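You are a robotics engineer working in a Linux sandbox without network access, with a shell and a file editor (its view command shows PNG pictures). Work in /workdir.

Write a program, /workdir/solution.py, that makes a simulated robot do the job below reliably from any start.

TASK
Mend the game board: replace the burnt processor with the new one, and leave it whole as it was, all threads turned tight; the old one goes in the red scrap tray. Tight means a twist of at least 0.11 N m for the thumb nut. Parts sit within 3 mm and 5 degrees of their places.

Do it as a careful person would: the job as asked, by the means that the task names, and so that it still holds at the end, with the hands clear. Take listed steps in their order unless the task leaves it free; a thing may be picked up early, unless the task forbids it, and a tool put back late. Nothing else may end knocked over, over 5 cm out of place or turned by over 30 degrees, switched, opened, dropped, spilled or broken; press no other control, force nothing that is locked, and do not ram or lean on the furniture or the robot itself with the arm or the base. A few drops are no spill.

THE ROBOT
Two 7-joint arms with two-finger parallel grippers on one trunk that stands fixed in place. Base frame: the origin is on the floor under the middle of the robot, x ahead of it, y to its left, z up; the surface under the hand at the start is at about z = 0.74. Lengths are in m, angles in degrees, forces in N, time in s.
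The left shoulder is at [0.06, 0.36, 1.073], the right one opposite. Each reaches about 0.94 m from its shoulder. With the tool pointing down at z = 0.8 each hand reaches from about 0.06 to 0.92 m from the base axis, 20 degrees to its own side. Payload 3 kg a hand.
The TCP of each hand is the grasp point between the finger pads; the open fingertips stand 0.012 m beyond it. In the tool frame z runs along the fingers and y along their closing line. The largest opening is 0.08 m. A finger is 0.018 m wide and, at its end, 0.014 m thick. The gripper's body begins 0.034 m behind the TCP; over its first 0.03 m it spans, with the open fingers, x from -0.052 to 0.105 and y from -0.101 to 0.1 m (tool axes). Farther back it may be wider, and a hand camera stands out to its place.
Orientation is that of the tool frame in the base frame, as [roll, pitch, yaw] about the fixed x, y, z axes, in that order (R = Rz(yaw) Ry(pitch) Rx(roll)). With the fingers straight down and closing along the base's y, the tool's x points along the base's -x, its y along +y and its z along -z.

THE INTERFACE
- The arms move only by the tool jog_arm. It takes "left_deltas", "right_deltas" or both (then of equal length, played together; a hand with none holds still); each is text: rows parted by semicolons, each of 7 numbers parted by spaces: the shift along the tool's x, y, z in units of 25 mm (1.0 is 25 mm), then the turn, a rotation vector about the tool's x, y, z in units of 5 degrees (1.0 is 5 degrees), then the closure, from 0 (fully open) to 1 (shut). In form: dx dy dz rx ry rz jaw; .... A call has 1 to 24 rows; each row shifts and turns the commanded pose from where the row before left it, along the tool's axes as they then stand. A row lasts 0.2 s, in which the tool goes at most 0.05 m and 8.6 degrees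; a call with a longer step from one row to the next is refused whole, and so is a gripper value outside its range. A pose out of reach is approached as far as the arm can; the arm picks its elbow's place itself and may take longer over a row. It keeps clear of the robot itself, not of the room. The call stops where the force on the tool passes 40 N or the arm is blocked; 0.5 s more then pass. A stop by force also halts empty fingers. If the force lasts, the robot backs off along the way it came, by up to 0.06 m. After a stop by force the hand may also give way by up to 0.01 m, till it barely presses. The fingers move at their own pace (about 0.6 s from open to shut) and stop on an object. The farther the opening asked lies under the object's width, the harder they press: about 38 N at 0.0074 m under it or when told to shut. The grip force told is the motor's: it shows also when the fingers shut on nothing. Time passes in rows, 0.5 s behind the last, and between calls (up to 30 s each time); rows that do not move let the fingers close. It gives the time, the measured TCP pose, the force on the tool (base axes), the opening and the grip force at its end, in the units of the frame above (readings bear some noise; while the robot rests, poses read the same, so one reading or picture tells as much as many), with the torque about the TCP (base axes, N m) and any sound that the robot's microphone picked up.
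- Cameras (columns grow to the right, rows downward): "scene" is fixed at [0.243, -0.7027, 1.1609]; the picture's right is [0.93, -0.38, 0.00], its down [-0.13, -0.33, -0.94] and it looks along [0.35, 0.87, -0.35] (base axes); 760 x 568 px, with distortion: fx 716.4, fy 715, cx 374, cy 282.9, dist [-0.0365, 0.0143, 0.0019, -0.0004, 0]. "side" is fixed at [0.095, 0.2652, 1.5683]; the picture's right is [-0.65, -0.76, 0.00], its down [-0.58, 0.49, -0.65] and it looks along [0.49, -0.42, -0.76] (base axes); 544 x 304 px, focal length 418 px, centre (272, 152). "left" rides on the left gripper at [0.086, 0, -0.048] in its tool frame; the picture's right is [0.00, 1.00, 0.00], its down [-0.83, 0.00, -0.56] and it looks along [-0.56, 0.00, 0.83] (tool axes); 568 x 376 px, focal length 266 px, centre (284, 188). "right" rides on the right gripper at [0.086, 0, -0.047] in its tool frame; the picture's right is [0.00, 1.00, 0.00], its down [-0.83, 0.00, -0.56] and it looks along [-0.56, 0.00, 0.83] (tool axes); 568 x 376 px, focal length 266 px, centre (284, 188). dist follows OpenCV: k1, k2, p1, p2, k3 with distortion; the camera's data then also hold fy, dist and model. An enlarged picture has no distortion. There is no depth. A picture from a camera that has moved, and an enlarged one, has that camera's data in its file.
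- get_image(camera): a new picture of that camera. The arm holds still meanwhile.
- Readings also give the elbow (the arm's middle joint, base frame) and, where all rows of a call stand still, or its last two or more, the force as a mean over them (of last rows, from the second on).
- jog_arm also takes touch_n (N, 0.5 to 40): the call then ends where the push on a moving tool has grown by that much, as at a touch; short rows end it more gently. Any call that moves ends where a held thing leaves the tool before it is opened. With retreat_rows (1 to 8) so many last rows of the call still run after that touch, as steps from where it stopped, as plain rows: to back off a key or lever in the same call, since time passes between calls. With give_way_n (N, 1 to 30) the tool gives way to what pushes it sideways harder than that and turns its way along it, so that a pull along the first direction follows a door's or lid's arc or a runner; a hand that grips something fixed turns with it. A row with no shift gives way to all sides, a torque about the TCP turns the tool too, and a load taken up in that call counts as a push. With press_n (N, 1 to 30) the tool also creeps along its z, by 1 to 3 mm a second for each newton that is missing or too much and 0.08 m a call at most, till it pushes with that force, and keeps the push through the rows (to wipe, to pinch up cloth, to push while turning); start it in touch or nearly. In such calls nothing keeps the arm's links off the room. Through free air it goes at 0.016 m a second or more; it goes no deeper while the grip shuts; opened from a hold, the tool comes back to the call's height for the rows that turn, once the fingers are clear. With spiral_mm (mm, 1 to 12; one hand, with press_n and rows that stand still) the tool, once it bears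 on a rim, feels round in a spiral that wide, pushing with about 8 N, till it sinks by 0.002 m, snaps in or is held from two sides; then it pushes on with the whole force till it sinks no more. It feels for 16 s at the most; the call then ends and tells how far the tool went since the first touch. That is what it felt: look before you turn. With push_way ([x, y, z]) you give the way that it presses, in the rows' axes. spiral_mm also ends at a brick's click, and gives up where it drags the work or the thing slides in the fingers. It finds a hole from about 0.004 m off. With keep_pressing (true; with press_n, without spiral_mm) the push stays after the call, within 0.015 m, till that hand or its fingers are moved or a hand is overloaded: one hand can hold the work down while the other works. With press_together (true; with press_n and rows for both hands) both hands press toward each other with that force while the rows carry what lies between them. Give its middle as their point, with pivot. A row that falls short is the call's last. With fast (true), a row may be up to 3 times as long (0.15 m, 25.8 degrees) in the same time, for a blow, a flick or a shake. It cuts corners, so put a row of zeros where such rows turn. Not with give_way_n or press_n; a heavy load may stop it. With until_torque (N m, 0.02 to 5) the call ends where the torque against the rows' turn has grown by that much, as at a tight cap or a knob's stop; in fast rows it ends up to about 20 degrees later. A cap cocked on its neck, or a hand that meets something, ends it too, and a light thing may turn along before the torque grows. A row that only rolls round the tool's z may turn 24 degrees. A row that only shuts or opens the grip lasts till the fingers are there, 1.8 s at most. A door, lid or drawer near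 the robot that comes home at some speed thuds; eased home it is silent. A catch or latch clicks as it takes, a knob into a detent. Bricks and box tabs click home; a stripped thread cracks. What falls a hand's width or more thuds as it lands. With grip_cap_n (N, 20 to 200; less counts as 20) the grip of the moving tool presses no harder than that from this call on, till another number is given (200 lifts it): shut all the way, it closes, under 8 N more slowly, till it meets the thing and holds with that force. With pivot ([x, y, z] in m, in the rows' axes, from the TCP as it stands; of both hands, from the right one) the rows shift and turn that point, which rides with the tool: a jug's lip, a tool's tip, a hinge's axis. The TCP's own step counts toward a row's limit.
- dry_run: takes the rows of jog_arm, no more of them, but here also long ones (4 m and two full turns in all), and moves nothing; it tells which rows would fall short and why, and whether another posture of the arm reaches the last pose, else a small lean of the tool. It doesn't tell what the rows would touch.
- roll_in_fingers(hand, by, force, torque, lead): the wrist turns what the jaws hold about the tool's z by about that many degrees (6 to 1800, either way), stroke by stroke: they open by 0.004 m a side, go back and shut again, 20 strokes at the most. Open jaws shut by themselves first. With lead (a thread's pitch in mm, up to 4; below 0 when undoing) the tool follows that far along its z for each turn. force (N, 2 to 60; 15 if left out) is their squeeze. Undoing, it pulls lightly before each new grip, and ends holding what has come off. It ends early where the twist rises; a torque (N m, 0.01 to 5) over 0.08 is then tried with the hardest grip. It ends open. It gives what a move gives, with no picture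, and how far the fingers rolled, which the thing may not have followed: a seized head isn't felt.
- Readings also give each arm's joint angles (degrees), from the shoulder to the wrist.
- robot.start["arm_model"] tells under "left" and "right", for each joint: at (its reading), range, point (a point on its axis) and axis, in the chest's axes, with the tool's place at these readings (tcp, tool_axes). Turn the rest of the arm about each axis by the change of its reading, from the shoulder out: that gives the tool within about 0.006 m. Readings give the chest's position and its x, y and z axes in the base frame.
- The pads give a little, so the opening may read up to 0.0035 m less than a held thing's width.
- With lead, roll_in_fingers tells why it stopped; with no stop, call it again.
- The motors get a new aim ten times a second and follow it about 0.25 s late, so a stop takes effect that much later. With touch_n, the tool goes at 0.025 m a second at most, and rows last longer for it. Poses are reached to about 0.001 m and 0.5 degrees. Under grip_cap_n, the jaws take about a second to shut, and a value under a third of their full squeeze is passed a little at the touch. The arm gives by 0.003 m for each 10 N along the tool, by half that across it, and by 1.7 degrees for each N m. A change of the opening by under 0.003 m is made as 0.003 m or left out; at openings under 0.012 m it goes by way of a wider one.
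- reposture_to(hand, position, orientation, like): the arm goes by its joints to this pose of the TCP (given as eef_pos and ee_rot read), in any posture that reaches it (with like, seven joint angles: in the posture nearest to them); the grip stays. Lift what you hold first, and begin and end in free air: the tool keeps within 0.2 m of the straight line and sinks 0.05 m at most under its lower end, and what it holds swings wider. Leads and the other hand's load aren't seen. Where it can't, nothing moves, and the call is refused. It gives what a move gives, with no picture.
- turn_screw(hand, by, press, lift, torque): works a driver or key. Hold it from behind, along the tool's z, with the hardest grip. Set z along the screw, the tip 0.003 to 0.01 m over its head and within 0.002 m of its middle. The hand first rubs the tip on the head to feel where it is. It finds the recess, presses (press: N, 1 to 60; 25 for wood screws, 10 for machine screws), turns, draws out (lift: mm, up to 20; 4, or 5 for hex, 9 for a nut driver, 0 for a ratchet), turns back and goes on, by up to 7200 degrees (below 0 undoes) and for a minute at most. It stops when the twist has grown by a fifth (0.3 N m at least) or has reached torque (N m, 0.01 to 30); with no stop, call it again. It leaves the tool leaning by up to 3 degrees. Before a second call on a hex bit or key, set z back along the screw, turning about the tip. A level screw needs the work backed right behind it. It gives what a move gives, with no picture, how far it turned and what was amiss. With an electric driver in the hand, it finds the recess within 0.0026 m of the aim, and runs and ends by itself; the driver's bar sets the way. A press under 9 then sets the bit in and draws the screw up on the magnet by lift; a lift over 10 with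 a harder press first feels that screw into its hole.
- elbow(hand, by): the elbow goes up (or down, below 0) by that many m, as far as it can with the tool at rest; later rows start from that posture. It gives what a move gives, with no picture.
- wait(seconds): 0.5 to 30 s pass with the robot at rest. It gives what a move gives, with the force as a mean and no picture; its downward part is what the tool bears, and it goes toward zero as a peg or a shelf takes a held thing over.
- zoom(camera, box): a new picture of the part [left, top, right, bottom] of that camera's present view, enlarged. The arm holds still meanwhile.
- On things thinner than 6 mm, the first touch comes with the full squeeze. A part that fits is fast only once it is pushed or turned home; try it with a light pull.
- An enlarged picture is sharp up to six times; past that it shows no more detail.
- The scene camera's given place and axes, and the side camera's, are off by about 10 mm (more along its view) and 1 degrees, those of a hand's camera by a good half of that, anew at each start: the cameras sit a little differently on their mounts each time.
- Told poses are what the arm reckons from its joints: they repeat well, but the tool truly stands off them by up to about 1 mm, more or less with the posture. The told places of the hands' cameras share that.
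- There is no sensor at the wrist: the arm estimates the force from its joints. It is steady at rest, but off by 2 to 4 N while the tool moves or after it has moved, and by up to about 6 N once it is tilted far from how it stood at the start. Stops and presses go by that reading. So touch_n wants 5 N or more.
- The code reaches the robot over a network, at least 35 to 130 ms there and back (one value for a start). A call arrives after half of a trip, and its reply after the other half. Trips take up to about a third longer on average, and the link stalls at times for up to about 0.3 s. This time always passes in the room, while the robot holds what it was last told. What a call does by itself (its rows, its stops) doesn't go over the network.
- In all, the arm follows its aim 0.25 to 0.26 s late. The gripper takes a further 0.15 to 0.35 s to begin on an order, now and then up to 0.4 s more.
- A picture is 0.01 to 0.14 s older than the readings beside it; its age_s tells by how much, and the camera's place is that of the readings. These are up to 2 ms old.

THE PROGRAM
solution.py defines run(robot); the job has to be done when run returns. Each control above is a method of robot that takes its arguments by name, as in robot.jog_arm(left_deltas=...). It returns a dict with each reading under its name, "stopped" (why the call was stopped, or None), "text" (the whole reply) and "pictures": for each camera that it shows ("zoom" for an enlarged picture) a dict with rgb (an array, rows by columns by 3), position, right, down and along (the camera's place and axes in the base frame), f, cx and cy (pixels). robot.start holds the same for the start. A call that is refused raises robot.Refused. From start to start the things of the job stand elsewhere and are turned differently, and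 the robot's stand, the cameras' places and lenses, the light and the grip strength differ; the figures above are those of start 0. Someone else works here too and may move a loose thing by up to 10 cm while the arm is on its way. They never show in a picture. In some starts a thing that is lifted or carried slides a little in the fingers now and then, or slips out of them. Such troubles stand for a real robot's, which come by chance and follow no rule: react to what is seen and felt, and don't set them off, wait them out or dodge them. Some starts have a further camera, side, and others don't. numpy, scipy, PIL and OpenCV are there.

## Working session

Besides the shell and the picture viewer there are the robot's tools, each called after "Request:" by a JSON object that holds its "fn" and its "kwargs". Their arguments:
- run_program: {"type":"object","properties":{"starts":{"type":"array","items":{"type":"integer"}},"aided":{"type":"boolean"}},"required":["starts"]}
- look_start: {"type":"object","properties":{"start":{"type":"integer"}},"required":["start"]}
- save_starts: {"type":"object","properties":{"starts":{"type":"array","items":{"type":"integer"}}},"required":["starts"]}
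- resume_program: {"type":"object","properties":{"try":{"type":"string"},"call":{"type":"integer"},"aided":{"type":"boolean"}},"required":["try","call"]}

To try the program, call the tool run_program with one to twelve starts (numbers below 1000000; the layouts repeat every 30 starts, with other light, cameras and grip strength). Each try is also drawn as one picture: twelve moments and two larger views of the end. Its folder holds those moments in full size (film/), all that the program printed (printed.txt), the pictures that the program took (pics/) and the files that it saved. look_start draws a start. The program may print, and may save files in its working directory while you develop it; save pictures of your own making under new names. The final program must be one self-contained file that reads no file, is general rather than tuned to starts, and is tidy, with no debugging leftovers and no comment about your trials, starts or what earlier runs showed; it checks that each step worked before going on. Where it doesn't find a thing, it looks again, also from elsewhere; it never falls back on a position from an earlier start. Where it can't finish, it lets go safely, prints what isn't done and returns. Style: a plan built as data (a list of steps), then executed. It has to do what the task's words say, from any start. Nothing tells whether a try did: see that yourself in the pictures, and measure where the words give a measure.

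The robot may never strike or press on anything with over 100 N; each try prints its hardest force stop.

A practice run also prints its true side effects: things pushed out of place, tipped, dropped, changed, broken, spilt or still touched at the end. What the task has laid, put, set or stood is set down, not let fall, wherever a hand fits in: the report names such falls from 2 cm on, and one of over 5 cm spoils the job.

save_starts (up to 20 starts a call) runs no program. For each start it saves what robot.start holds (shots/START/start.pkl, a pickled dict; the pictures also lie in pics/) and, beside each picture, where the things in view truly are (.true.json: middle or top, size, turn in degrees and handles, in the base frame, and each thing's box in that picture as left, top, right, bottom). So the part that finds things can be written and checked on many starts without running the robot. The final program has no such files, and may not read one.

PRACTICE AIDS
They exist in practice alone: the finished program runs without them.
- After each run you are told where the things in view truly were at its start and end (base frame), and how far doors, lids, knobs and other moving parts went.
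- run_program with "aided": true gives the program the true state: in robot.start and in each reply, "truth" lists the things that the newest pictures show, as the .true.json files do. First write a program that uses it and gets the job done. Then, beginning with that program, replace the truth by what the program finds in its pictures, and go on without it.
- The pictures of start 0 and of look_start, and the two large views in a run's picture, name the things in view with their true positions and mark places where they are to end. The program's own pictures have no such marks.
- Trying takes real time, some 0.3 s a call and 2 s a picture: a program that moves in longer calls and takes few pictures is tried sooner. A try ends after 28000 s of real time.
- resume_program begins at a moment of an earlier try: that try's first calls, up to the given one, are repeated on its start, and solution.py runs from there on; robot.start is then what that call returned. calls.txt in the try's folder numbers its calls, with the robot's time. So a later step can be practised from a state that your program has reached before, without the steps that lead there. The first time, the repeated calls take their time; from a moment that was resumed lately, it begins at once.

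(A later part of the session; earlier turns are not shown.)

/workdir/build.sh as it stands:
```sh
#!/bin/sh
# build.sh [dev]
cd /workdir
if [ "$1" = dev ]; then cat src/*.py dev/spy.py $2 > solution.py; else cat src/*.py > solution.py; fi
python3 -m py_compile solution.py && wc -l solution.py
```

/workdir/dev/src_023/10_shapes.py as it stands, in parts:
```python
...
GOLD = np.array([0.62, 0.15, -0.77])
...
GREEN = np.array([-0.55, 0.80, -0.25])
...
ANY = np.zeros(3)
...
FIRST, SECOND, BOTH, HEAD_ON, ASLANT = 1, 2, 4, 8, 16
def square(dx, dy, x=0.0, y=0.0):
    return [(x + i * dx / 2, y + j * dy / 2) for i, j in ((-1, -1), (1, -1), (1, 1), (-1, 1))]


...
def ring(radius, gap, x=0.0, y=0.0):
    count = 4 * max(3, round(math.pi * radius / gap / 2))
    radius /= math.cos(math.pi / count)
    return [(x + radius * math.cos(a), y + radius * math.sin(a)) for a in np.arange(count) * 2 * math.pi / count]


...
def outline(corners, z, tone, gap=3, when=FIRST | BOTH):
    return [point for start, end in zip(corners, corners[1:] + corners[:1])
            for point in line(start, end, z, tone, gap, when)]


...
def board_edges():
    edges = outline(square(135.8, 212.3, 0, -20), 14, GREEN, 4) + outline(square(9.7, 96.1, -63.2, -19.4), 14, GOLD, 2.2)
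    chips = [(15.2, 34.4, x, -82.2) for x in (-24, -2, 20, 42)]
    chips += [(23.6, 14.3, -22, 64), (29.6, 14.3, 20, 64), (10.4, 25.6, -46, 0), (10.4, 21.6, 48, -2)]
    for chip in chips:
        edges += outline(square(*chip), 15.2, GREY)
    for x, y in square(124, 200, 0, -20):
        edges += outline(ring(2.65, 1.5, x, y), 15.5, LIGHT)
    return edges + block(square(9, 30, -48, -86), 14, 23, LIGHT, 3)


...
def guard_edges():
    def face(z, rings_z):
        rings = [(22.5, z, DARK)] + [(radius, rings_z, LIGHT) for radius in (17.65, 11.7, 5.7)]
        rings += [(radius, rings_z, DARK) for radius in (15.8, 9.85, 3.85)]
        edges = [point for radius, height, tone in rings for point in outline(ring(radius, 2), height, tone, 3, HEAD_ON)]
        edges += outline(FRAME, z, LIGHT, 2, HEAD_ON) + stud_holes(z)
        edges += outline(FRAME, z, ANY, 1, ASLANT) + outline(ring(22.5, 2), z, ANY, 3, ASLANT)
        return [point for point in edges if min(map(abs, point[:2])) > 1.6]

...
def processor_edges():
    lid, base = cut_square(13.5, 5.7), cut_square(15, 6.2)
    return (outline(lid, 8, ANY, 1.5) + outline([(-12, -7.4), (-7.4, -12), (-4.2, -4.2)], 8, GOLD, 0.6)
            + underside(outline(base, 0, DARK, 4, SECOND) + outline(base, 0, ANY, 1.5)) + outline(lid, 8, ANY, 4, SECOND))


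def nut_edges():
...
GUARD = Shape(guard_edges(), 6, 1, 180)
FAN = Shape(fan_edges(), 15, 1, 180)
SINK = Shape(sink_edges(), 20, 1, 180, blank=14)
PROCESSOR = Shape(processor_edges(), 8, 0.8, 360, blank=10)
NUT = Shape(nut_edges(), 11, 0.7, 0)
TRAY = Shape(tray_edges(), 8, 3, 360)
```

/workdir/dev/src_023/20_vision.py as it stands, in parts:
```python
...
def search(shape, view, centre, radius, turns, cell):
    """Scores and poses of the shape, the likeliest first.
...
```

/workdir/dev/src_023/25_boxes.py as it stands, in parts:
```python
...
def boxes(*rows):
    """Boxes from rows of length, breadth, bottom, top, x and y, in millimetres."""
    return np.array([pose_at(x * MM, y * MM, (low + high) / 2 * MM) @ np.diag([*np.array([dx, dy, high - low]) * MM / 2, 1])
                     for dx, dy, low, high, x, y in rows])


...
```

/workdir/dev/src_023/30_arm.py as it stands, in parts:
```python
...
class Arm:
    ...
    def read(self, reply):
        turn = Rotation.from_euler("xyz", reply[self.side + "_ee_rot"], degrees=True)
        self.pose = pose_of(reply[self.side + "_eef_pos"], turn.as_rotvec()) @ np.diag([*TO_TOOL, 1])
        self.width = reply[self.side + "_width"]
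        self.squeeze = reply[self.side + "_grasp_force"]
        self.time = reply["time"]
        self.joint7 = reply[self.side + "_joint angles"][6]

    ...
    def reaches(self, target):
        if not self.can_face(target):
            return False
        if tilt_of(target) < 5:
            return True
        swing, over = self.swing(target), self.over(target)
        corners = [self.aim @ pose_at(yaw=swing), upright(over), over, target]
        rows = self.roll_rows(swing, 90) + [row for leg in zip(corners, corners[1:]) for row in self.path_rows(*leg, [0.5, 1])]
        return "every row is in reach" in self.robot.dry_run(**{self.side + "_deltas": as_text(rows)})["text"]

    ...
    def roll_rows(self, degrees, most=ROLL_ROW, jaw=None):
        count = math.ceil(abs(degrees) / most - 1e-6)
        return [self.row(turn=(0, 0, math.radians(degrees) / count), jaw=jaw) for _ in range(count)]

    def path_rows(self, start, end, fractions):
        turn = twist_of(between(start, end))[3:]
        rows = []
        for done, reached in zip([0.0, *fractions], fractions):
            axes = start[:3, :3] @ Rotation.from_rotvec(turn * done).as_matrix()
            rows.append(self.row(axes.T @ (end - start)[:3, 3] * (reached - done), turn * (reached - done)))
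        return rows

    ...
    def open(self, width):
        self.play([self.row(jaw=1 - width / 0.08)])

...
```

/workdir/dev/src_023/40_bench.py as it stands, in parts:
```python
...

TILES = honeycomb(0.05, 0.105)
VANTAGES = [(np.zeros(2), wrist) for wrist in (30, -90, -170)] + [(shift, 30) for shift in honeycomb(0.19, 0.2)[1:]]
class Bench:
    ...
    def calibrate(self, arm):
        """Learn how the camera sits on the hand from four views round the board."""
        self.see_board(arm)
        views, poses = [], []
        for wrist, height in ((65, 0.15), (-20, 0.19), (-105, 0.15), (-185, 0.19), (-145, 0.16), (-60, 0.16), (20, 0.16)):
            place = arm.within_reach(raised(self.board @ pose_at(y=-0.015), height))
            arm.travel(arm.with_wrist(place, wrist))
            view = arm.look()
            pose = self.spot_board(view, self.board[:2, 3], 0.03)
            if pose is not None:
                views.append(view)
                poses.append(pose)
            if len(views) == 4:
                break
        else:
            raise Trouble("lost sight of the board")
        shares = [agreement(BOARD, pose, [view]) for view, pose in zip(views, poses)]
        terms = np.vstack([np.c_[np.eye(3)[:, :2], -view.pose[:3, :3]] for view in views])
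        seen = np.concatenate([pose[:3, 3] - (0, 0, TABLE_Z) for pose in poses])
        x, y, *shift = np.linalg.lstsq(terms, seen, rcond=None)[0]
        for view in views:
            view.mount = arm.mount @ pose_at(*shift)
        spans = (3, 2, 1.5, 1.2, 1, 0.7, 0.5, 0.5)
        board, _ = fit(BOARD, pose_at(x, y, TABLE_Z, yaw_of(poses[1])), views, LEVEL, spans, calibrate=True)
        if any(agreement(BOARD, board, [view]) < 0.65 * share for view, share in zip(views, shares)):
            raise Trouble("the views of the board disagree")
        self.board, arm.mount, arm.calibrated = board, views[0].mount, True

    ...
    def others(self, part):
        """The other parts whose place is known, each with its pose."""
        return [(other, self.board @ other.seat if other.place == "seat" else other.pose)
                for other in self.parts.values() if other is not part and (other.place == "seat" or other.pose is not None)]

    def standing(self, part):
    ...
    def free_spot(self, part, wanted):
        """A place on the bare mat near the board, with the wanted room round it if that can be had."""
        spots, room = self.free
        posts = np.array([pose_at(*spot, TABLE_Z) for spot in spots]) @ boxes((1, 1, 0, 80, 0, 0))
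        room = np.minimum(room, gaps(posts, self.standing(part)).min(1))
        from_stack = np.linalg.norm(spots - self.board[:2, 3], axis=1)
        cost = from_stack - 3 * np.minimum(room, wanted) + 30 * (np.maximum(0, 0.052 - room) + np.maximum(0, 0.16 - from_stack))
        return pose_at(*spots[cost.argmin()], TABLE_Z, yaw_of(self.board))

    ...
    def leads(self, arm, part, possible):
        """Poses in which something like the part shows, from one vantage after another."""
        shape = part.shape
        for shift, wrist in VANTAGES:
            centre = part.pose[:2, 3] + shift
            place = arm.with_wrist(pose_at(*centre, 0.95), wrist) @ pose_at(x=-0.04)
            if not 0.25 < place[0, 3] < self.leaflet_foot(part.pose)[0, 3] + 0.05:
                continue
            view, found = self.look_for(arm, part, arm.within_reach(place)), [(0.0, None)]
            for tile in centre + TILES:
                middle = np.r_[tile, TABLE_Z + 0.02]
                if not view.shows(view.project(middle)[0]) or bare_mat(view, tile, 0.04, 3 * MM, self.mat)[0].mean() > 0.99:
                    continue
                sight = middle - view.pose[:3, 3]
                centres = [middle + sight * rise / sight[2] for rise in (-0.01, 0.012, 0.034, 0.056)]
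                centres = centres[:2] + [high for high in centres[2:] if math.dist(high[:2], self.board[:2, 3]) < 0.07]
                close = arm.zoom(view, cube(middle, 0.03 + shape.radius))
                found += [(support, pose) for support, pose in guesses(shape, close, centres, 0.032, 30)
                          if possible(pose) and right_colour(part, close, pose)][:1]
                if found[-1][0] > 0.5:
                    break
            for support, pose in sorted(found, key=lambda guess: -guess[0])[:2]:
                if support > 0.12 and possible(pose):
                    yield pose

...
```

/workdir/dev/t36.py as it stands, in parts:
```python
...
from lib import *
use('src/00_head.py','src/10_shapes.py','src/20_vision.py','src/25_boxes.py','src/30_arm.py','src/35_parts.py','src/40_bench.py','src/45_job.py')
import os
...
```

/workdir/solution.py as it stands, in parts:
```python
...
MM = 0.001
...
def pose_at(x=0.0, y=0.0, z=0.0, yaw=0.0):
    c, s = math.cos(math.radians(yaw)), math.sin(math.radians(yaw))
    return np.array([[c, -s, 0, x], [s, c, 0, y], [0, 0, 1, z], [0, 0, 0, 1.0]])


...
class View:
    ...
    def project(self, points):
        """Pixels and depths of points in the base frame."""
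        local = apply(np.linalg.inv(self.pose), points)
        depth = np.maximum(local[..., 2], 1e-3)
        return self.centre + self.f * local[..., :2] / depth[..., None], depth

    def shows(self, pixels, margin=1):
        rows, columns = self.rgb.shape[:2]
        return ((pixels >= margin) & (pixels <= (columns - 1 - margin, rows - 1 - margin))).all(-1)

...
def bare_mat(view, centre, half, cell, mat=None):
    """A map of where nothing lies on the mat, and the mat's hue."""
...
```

```bash
cd /workdir; cat > dev/t59.py <<'EOF'
import glob,re,math
out=[]
for d in sorted(glob.glob('runs/02[234]_start*')):
    L=open(d+'/log.txt').read().split('\n')
    for i,l in enumerate(L):
        if 'plan_grasp' in l and '<burnt processor seat>' in l:
            g=[float(v.lstrip('yt')) for v in re.search(r'\[\((.*?)\)',L[i+1]).group(1).split()]
            j=next(k for k in range(i,i+12) if 'touch_n' in L[k])
            p=eval(re.search(r'-> (\[.*?\])',L[j]).group(1))
            dx,dy=p[0]-g[0],p[1]-g[1]; c,s=math.cos(math.radians(g[3])),math.sin(math.radians(g[3]))
            st=re.search(r'STOP stopped in row (\d+)',L[j]); n=re.search(r' n(\d+)',L[j]).group(1)
            F=re.search(r'F(\[.*?\])',L[j]).group(1)
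            out.append((round(dx*c+dy*s,1),round(-dx*s+dy*c,1),round(p[2]-g[2],1),(st.group(1)+'/'+n) if st else '-',F,d[5:]))
for o in sorted(out): print(*o)
EOF
python3 dev/t59.py; grep -B12 "can't get down to the burnt" runs/024_start122/log.txt | grep "STOP\|located\|plan_grasp =>\|TRUTH\|!! pick" | sed 's/   */ /g'| cut -c1-150
```

```text
-0.5 -0.0 -0.7 - [1.3, 2.0, 2.9] 022_start111
-0.5 0.0 0.2 - [0.6, -1.0, 0.7] 024_start123
-0.5 0.1 0.0 - [0.9, 0.8, 1.2] 022_start104
-0.4 0.2 2.7 15/15 [-0.7, -0.4, 1.4] 024_start123
-0.3 -0.7 0.7 - [-0.4, 0.7, 0.7] 023_start121
-0.3 -0.3 0.1 - [0.3, 0.6, -1.3] 024_start128
-0.2 -0.2 0.6 - [-2.1, 0.9, 1.1] 022_start100
-0.2 0.9 0.1 - [-0.3, 0.2, 0.1] 022_start102
-0.1 0.3 -0.5 - [-0.8, 1.8, -0.3] 023_start119
-0.0 -1.0 0.1 - [0.0, -1.2, 2.3] 022_start101
0.0 -0.6 0.8 - [0.4, 0.0, 1.9] 023_start118
-0.0 0.1 0.3 - [-1.5, 1.1, -0.7] 022_start106
-0.0 0.2 0.6 - [-0.7, -0.7, -0.2] 023_start113
0.1 -0.2 0.2 - [-0.2, 1.7, -0.8] 023_start120
0.1 -0.0 0.4 - [0.3, 1.2, -0.5] 024_start132
0.1 0.2 0.2 - [-1.2, -1.5, 1.0] 023_start110
0.1 0.2 0.3 - [-0.7, 0.4, 0.5] 024_start122
0.1 0.5 0.6 - [0.9, 0.5, 2.0] 022_start111
0.2 -0.4 -0.2 - [1.8, -0.2, 0.8] 024_start131
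0.2 -0.0 0.4 - [-0.3, 0.4, 0.8] 023_start105
0.2 0.4 -0.7 - [-1.9, -1.0, 2.8] 022_start110
0.2 1.2 0.3 - [0.8, -0.3, 0.5] 022_start103
0.3 -0.1 0.4 - [-0.7, -0.8, 1.1] 023_start115
0.3 -0.1 0.4 - [0.4, -1.2, 0.5] 024_start133
0.3 -0.1 1.0 15/15 [-0.1, -0.9, 0.9] 024_start123
0.4 -1.7 -0.1 - [1.5, -1.1, -0.1] 024_start127
0.4 -0.9 -0.3 15/15 [-1.0, 0.4, 3.0] 024_start124
0.4 0.1 -0.7 - [0.1, -0.4, -1.0] 023_start114
0.4 0.4 0.4 - [1.2, 2.5, 0.4] 024_start126
0.5 -0.6 -0.2 15/15 [-1.6, 1.7, 2.0] 023_start116
0.5 -0.2 0.1 - [1.0, 0.4, 1.2] 022_start109
0.5 -0.1 0.3 - [1.1, -1.1, -1.1] 023_start117
0.5 0.0 0.3 - [2.1, 0.7, -0.3] 024_start130
0.5 1.1 0.6 - [1.8, -0.2, 1.2] 022_start107
0.6 -0.2 1.1 15/15 [-1.6, -1.6, 0.6] 024_start129
0.8 -0.8 0.5 - [0.2, -0.2, 1.5] 023_start112
0.8 0.4 0.5 - [-1.9, -0.5, 1.8] 022_start108
0.9 -0.8 1.7 15/15 [-0.5, 0.8, 1.8] 024_start125
1.2 -0.5 2.5 15/15 [0.4, -0.8, -1.6] 024_start132
2.4 -0.9 4.5 15/15 [0.6, 2.4, 2.6] 022_start111
 597.0 385 located <burnt processor loose> (568.4 319.0 752.5 y26.5 t179.5)
 597.0 385 plan_grasp => [(558.2 319.7 759.9 y-4.3 t0.5) 0.0345]
 606.0 387 . jog_ l n17 {'touch_n': 6} -> [557.9, 320.0, 773.0] w34.0 g0 F[-0.9, 0.2, 2.4] M-0.09 j7 0 STOP stopped in row 15 (left hand): the force o
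 606.0 387 !! pick Trouble the hand can't get down to the burnt processor
 631.5 409 located <burnt processor loose> (568.7 318.8 752.3 y86.7 t179.8)
 631.5 409 plan_grasp => [(568.7 318.8 759.7 y-4.4 t0.2) 0.0345]
 640.5 411 . jog_ l n17 {'touch_n': 6} -> [569.0, 318.6, 772.5] w34.0 g0 F[0.2, -1.3, 1.4] M0.07 j7 1 STOP stopped in row 15 (left hand): the force on
 640.5 411 !! pick Trouble the hand can't get down to the burnt processor
```

```bash
cd /workdir; ./build.sh; python3 -m pyflakes solution.py 2>&1 | head; python3 - <<'EOF'
import ast,re,collections
src=open('solution.py').read()
t=ast.parse(src)
names=collections.Counter(re.findall(r'[A-Za-z_]\w*',src))
defs=set()
for n in ast.walk(t):
    if isinstance(n,(ast.FunctionDef,ast.ClassDef)): defs.add(n.name)
    if isinstance(n,ast.Name) and isinstance(n.ctx,ast.Store): defs.add(n.id)
    if isinstance(n,ast.Attribute) and isinstance(n.ctx,ast.Store): defs.add(n.attr)
    if isinstance(n,ast.alias): defs.add((n.asname or n.name).split('.')[0])
    if isinstance(n,ast.arg): defs.add(n.arg)
print('used once:',[d for d in defs if names[d]<2])
for i,l in enumerate(src.split('\n'),1):
    if len(l)>120: print(i,len(l),l.strip()[:70])
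    if l.rstrip()!=l: print('trailing',i)
print([m.start() and src[:m.start()].count('\n')+1 for m in re.finditer(r'\n\n\n\n',src)])
print(re.findall(r'.*(?:open\(|truth|pickle|debug|TODO|start \d|run \d).*',src)[:12])
EOF
```

```text
1686 solution.py
python3.13: No module named pyflakes
used once: []
210 121 edges = outline(square(135.8, 212.3, 0, -20), 14, GREEN, 4) + outline(
230 121 edges = [point for radius, height, tone in rings for point in outline(
260 122 + underside(outline(base, 0, DARK, 4, SECOND) + outline(base, 0, ANY, 
594 124 return np.array([pose_at(x * MM, y * MM, (low + high) / 2 * MM) @ np.d
718 127 rows = self.roll_rows(swing, 90) + [row for leg in zip(corners, corner
1039 122 for wrist, height in ((65, 0.15), (-20, 0.19), (-105, 0.15), (-185, 0.
1146 124 for other in self.parts.values() if other is not part and (other.place
1164 128 cost = from_stack - 3 * np.minimum(room, wanted) + 30 * (np.maximum(0,
1262 124 if not view.shows(view.project(middle)[0]) or bare_mat(view, tile, 0.0
[91, 582]
['    def open(self, width):', '        giver.open(part.opening + 6 * MM)', '        arm.open(part.opening)', '            arm.open(nut.opening)', '                arm.open(min(0.08, arm.width + 0.012))']
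```

```bash
cd /workdir; cp solution.py /tmp/before.py; python3 - <<'EOF'
def sub(p,a,b):
    s=open(p).read(); assert s.count(a)==1,(p,a,s.count(a)); open(p,'w').write(s.replace(a,b))
sub('src/10_shapes.py','''    edges = outline(square(135.8, 212.3, 0, -20), 14, GREEN, 4) + outline(square(9.7, 96.1, -63.2, -19.4), 14, GOLD, 2.2)
''','''    edges = outline(square(135.8, 212.3, 0, -20), 14, GREEN, 4)
    edges += outline(square(9.7, 96.1, -63.2, -19.4), 14, GOLD, 2.2)
''')
sub('src/10_shapes.py','''        edges = [point for radius, height, tone in rings for point in outline(ring(radius, 2), height, tone, 3, HEAD_ON)]
''','''        edges = [point for radius, height, tone in rings
                 for point in outline(ring(radius, 2), height, tone, 3, HEAD_ON)]
''')
sub('src/10_shapes.py','''outline(base, 0, ANY, 1.5)) + outline(lid, 8, ANY, 4, SECOND))
''','''outline(base, 0, ANY, 1.5))
            + outline(lid, 8, ANY, 4, SECOND))
''')
sub('src/25_boxes.py','''    return np.array([pose_at(x * MM, y * MM, (low + high) / 2 * MM) @ np.diag([*np.array([dx, dy, high - low]) * MM / 2, 1])
''','''    return np.array([pose_at(x * MM, y * MM, (low + high) / 2 * MM)
                     @ np.diag([*np.array([dx, dy, high - low]) * MM / 2, 1])
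''')
sub('src/30_arm.py','''        rows = self.roll_rows(swing, 90) + [row for leg in zip(corners, corners[1:]) for row in self.path_rows(*leg, [0.5, 1])]
''','''        rows = self.roll_rows(swing, 90)
        rows += [row for leg in zip(corners, corners[1:]) for row in self.path_rows(*leg, [0.5, 1])]
''')
sub('src/40_bench.py','''        for wrist, height in ((65, 0.15), (-20, 0.19), (-105, 0.15), (-185, 0.19), (-145, 0.16), (-60, 0.16), (20, 0.16)):
''','''        for wrist, height in ROUND_THE_BOARD:
''')
sub('src/40_bench.py','''TILES = honeycomb''','''ROUND_THE_BOARD = ((65, 0.15), (-20, 0.19), (-105, 0.15), (-185, 0.19), (-145, 0.16), (-60, 0.16), (20, 0.16))
TILES = honeycomb''')
sub('src/40_bench.py','''                for other in self.parts.values() if other is not part and (other.place == "seat" or other.pose is not None)]
''','''                for other in self.parts.values()
                if other is not part and (other.place == "seat" or other.pose is not None)]
''')
sub('src/40_bench.py','''        cost = from_stack - 3 * np.minimum(room, wanted) + 30 * (np.maximum(0, 0.052 - room) + np.maximum(0, 0.16 - from_stack))
''','''        cost = from_stack - 3 * np.minimum(room, wanted)
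        cost += 30 * (np.maximum(0, 0.052 - room) + np.maximum(0, 0.16 - from_stack))
''')
sub('src/40_bench.py','''                if not view.shows(view.project(middle)[0]) or bare_mat(view, tile, 0.04, 3 * MM, self.mat)[0].mean() > 0.99:
''','''                if (not view.shows(view.project(middle)[0])
                        or bare_mat(view, tile, 0.04, 3 * MM, self.mat)[0].mean() > 0.99):
''')
import glob
fs=sorted(glob.glob('src/*.py'))
for i,p in enumerate(fs):
    s=open(p).read().strip('\n')+'\n'
    open(p,'w').write(('\n\n' if i else '')+s)
EOF
./build.sh; awk 'length>120' solution.py | wc -l; python3 - <<'EOF'
import importlib.util,numpy as np,re
def load(p,n):
    import sys
    sp=importlib.util.spec_from_file_location(n,p);m=importlib.util.module_from_spec(sp);sys.modules[n]=m;sp.loader.exec_module(m);return m
a,b=load('/tmp/before.py','a'),load('/workdir/solution.py','b')
for k in 'BOARD GUARD FAN SINK PROCESSOR NUT TRAY'.split(): assert np.array_equal(getattr(a,k).points,getattr(b,k).points)
assert np.array_equal(a.BOARD_BOXES,b.BOARD_BOXES)
print('same models', len(re.findall(r'\n\n\n\n',open('/workdir/solution.py').read())))
EOF
rm -rf dev/src_025; cp -r src dev/src_025; md5sum solution.py
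```

```text
1694 solution.py
0
same models 0
427e201abea62bf5562a95610cdfbc3c  solution.py
```

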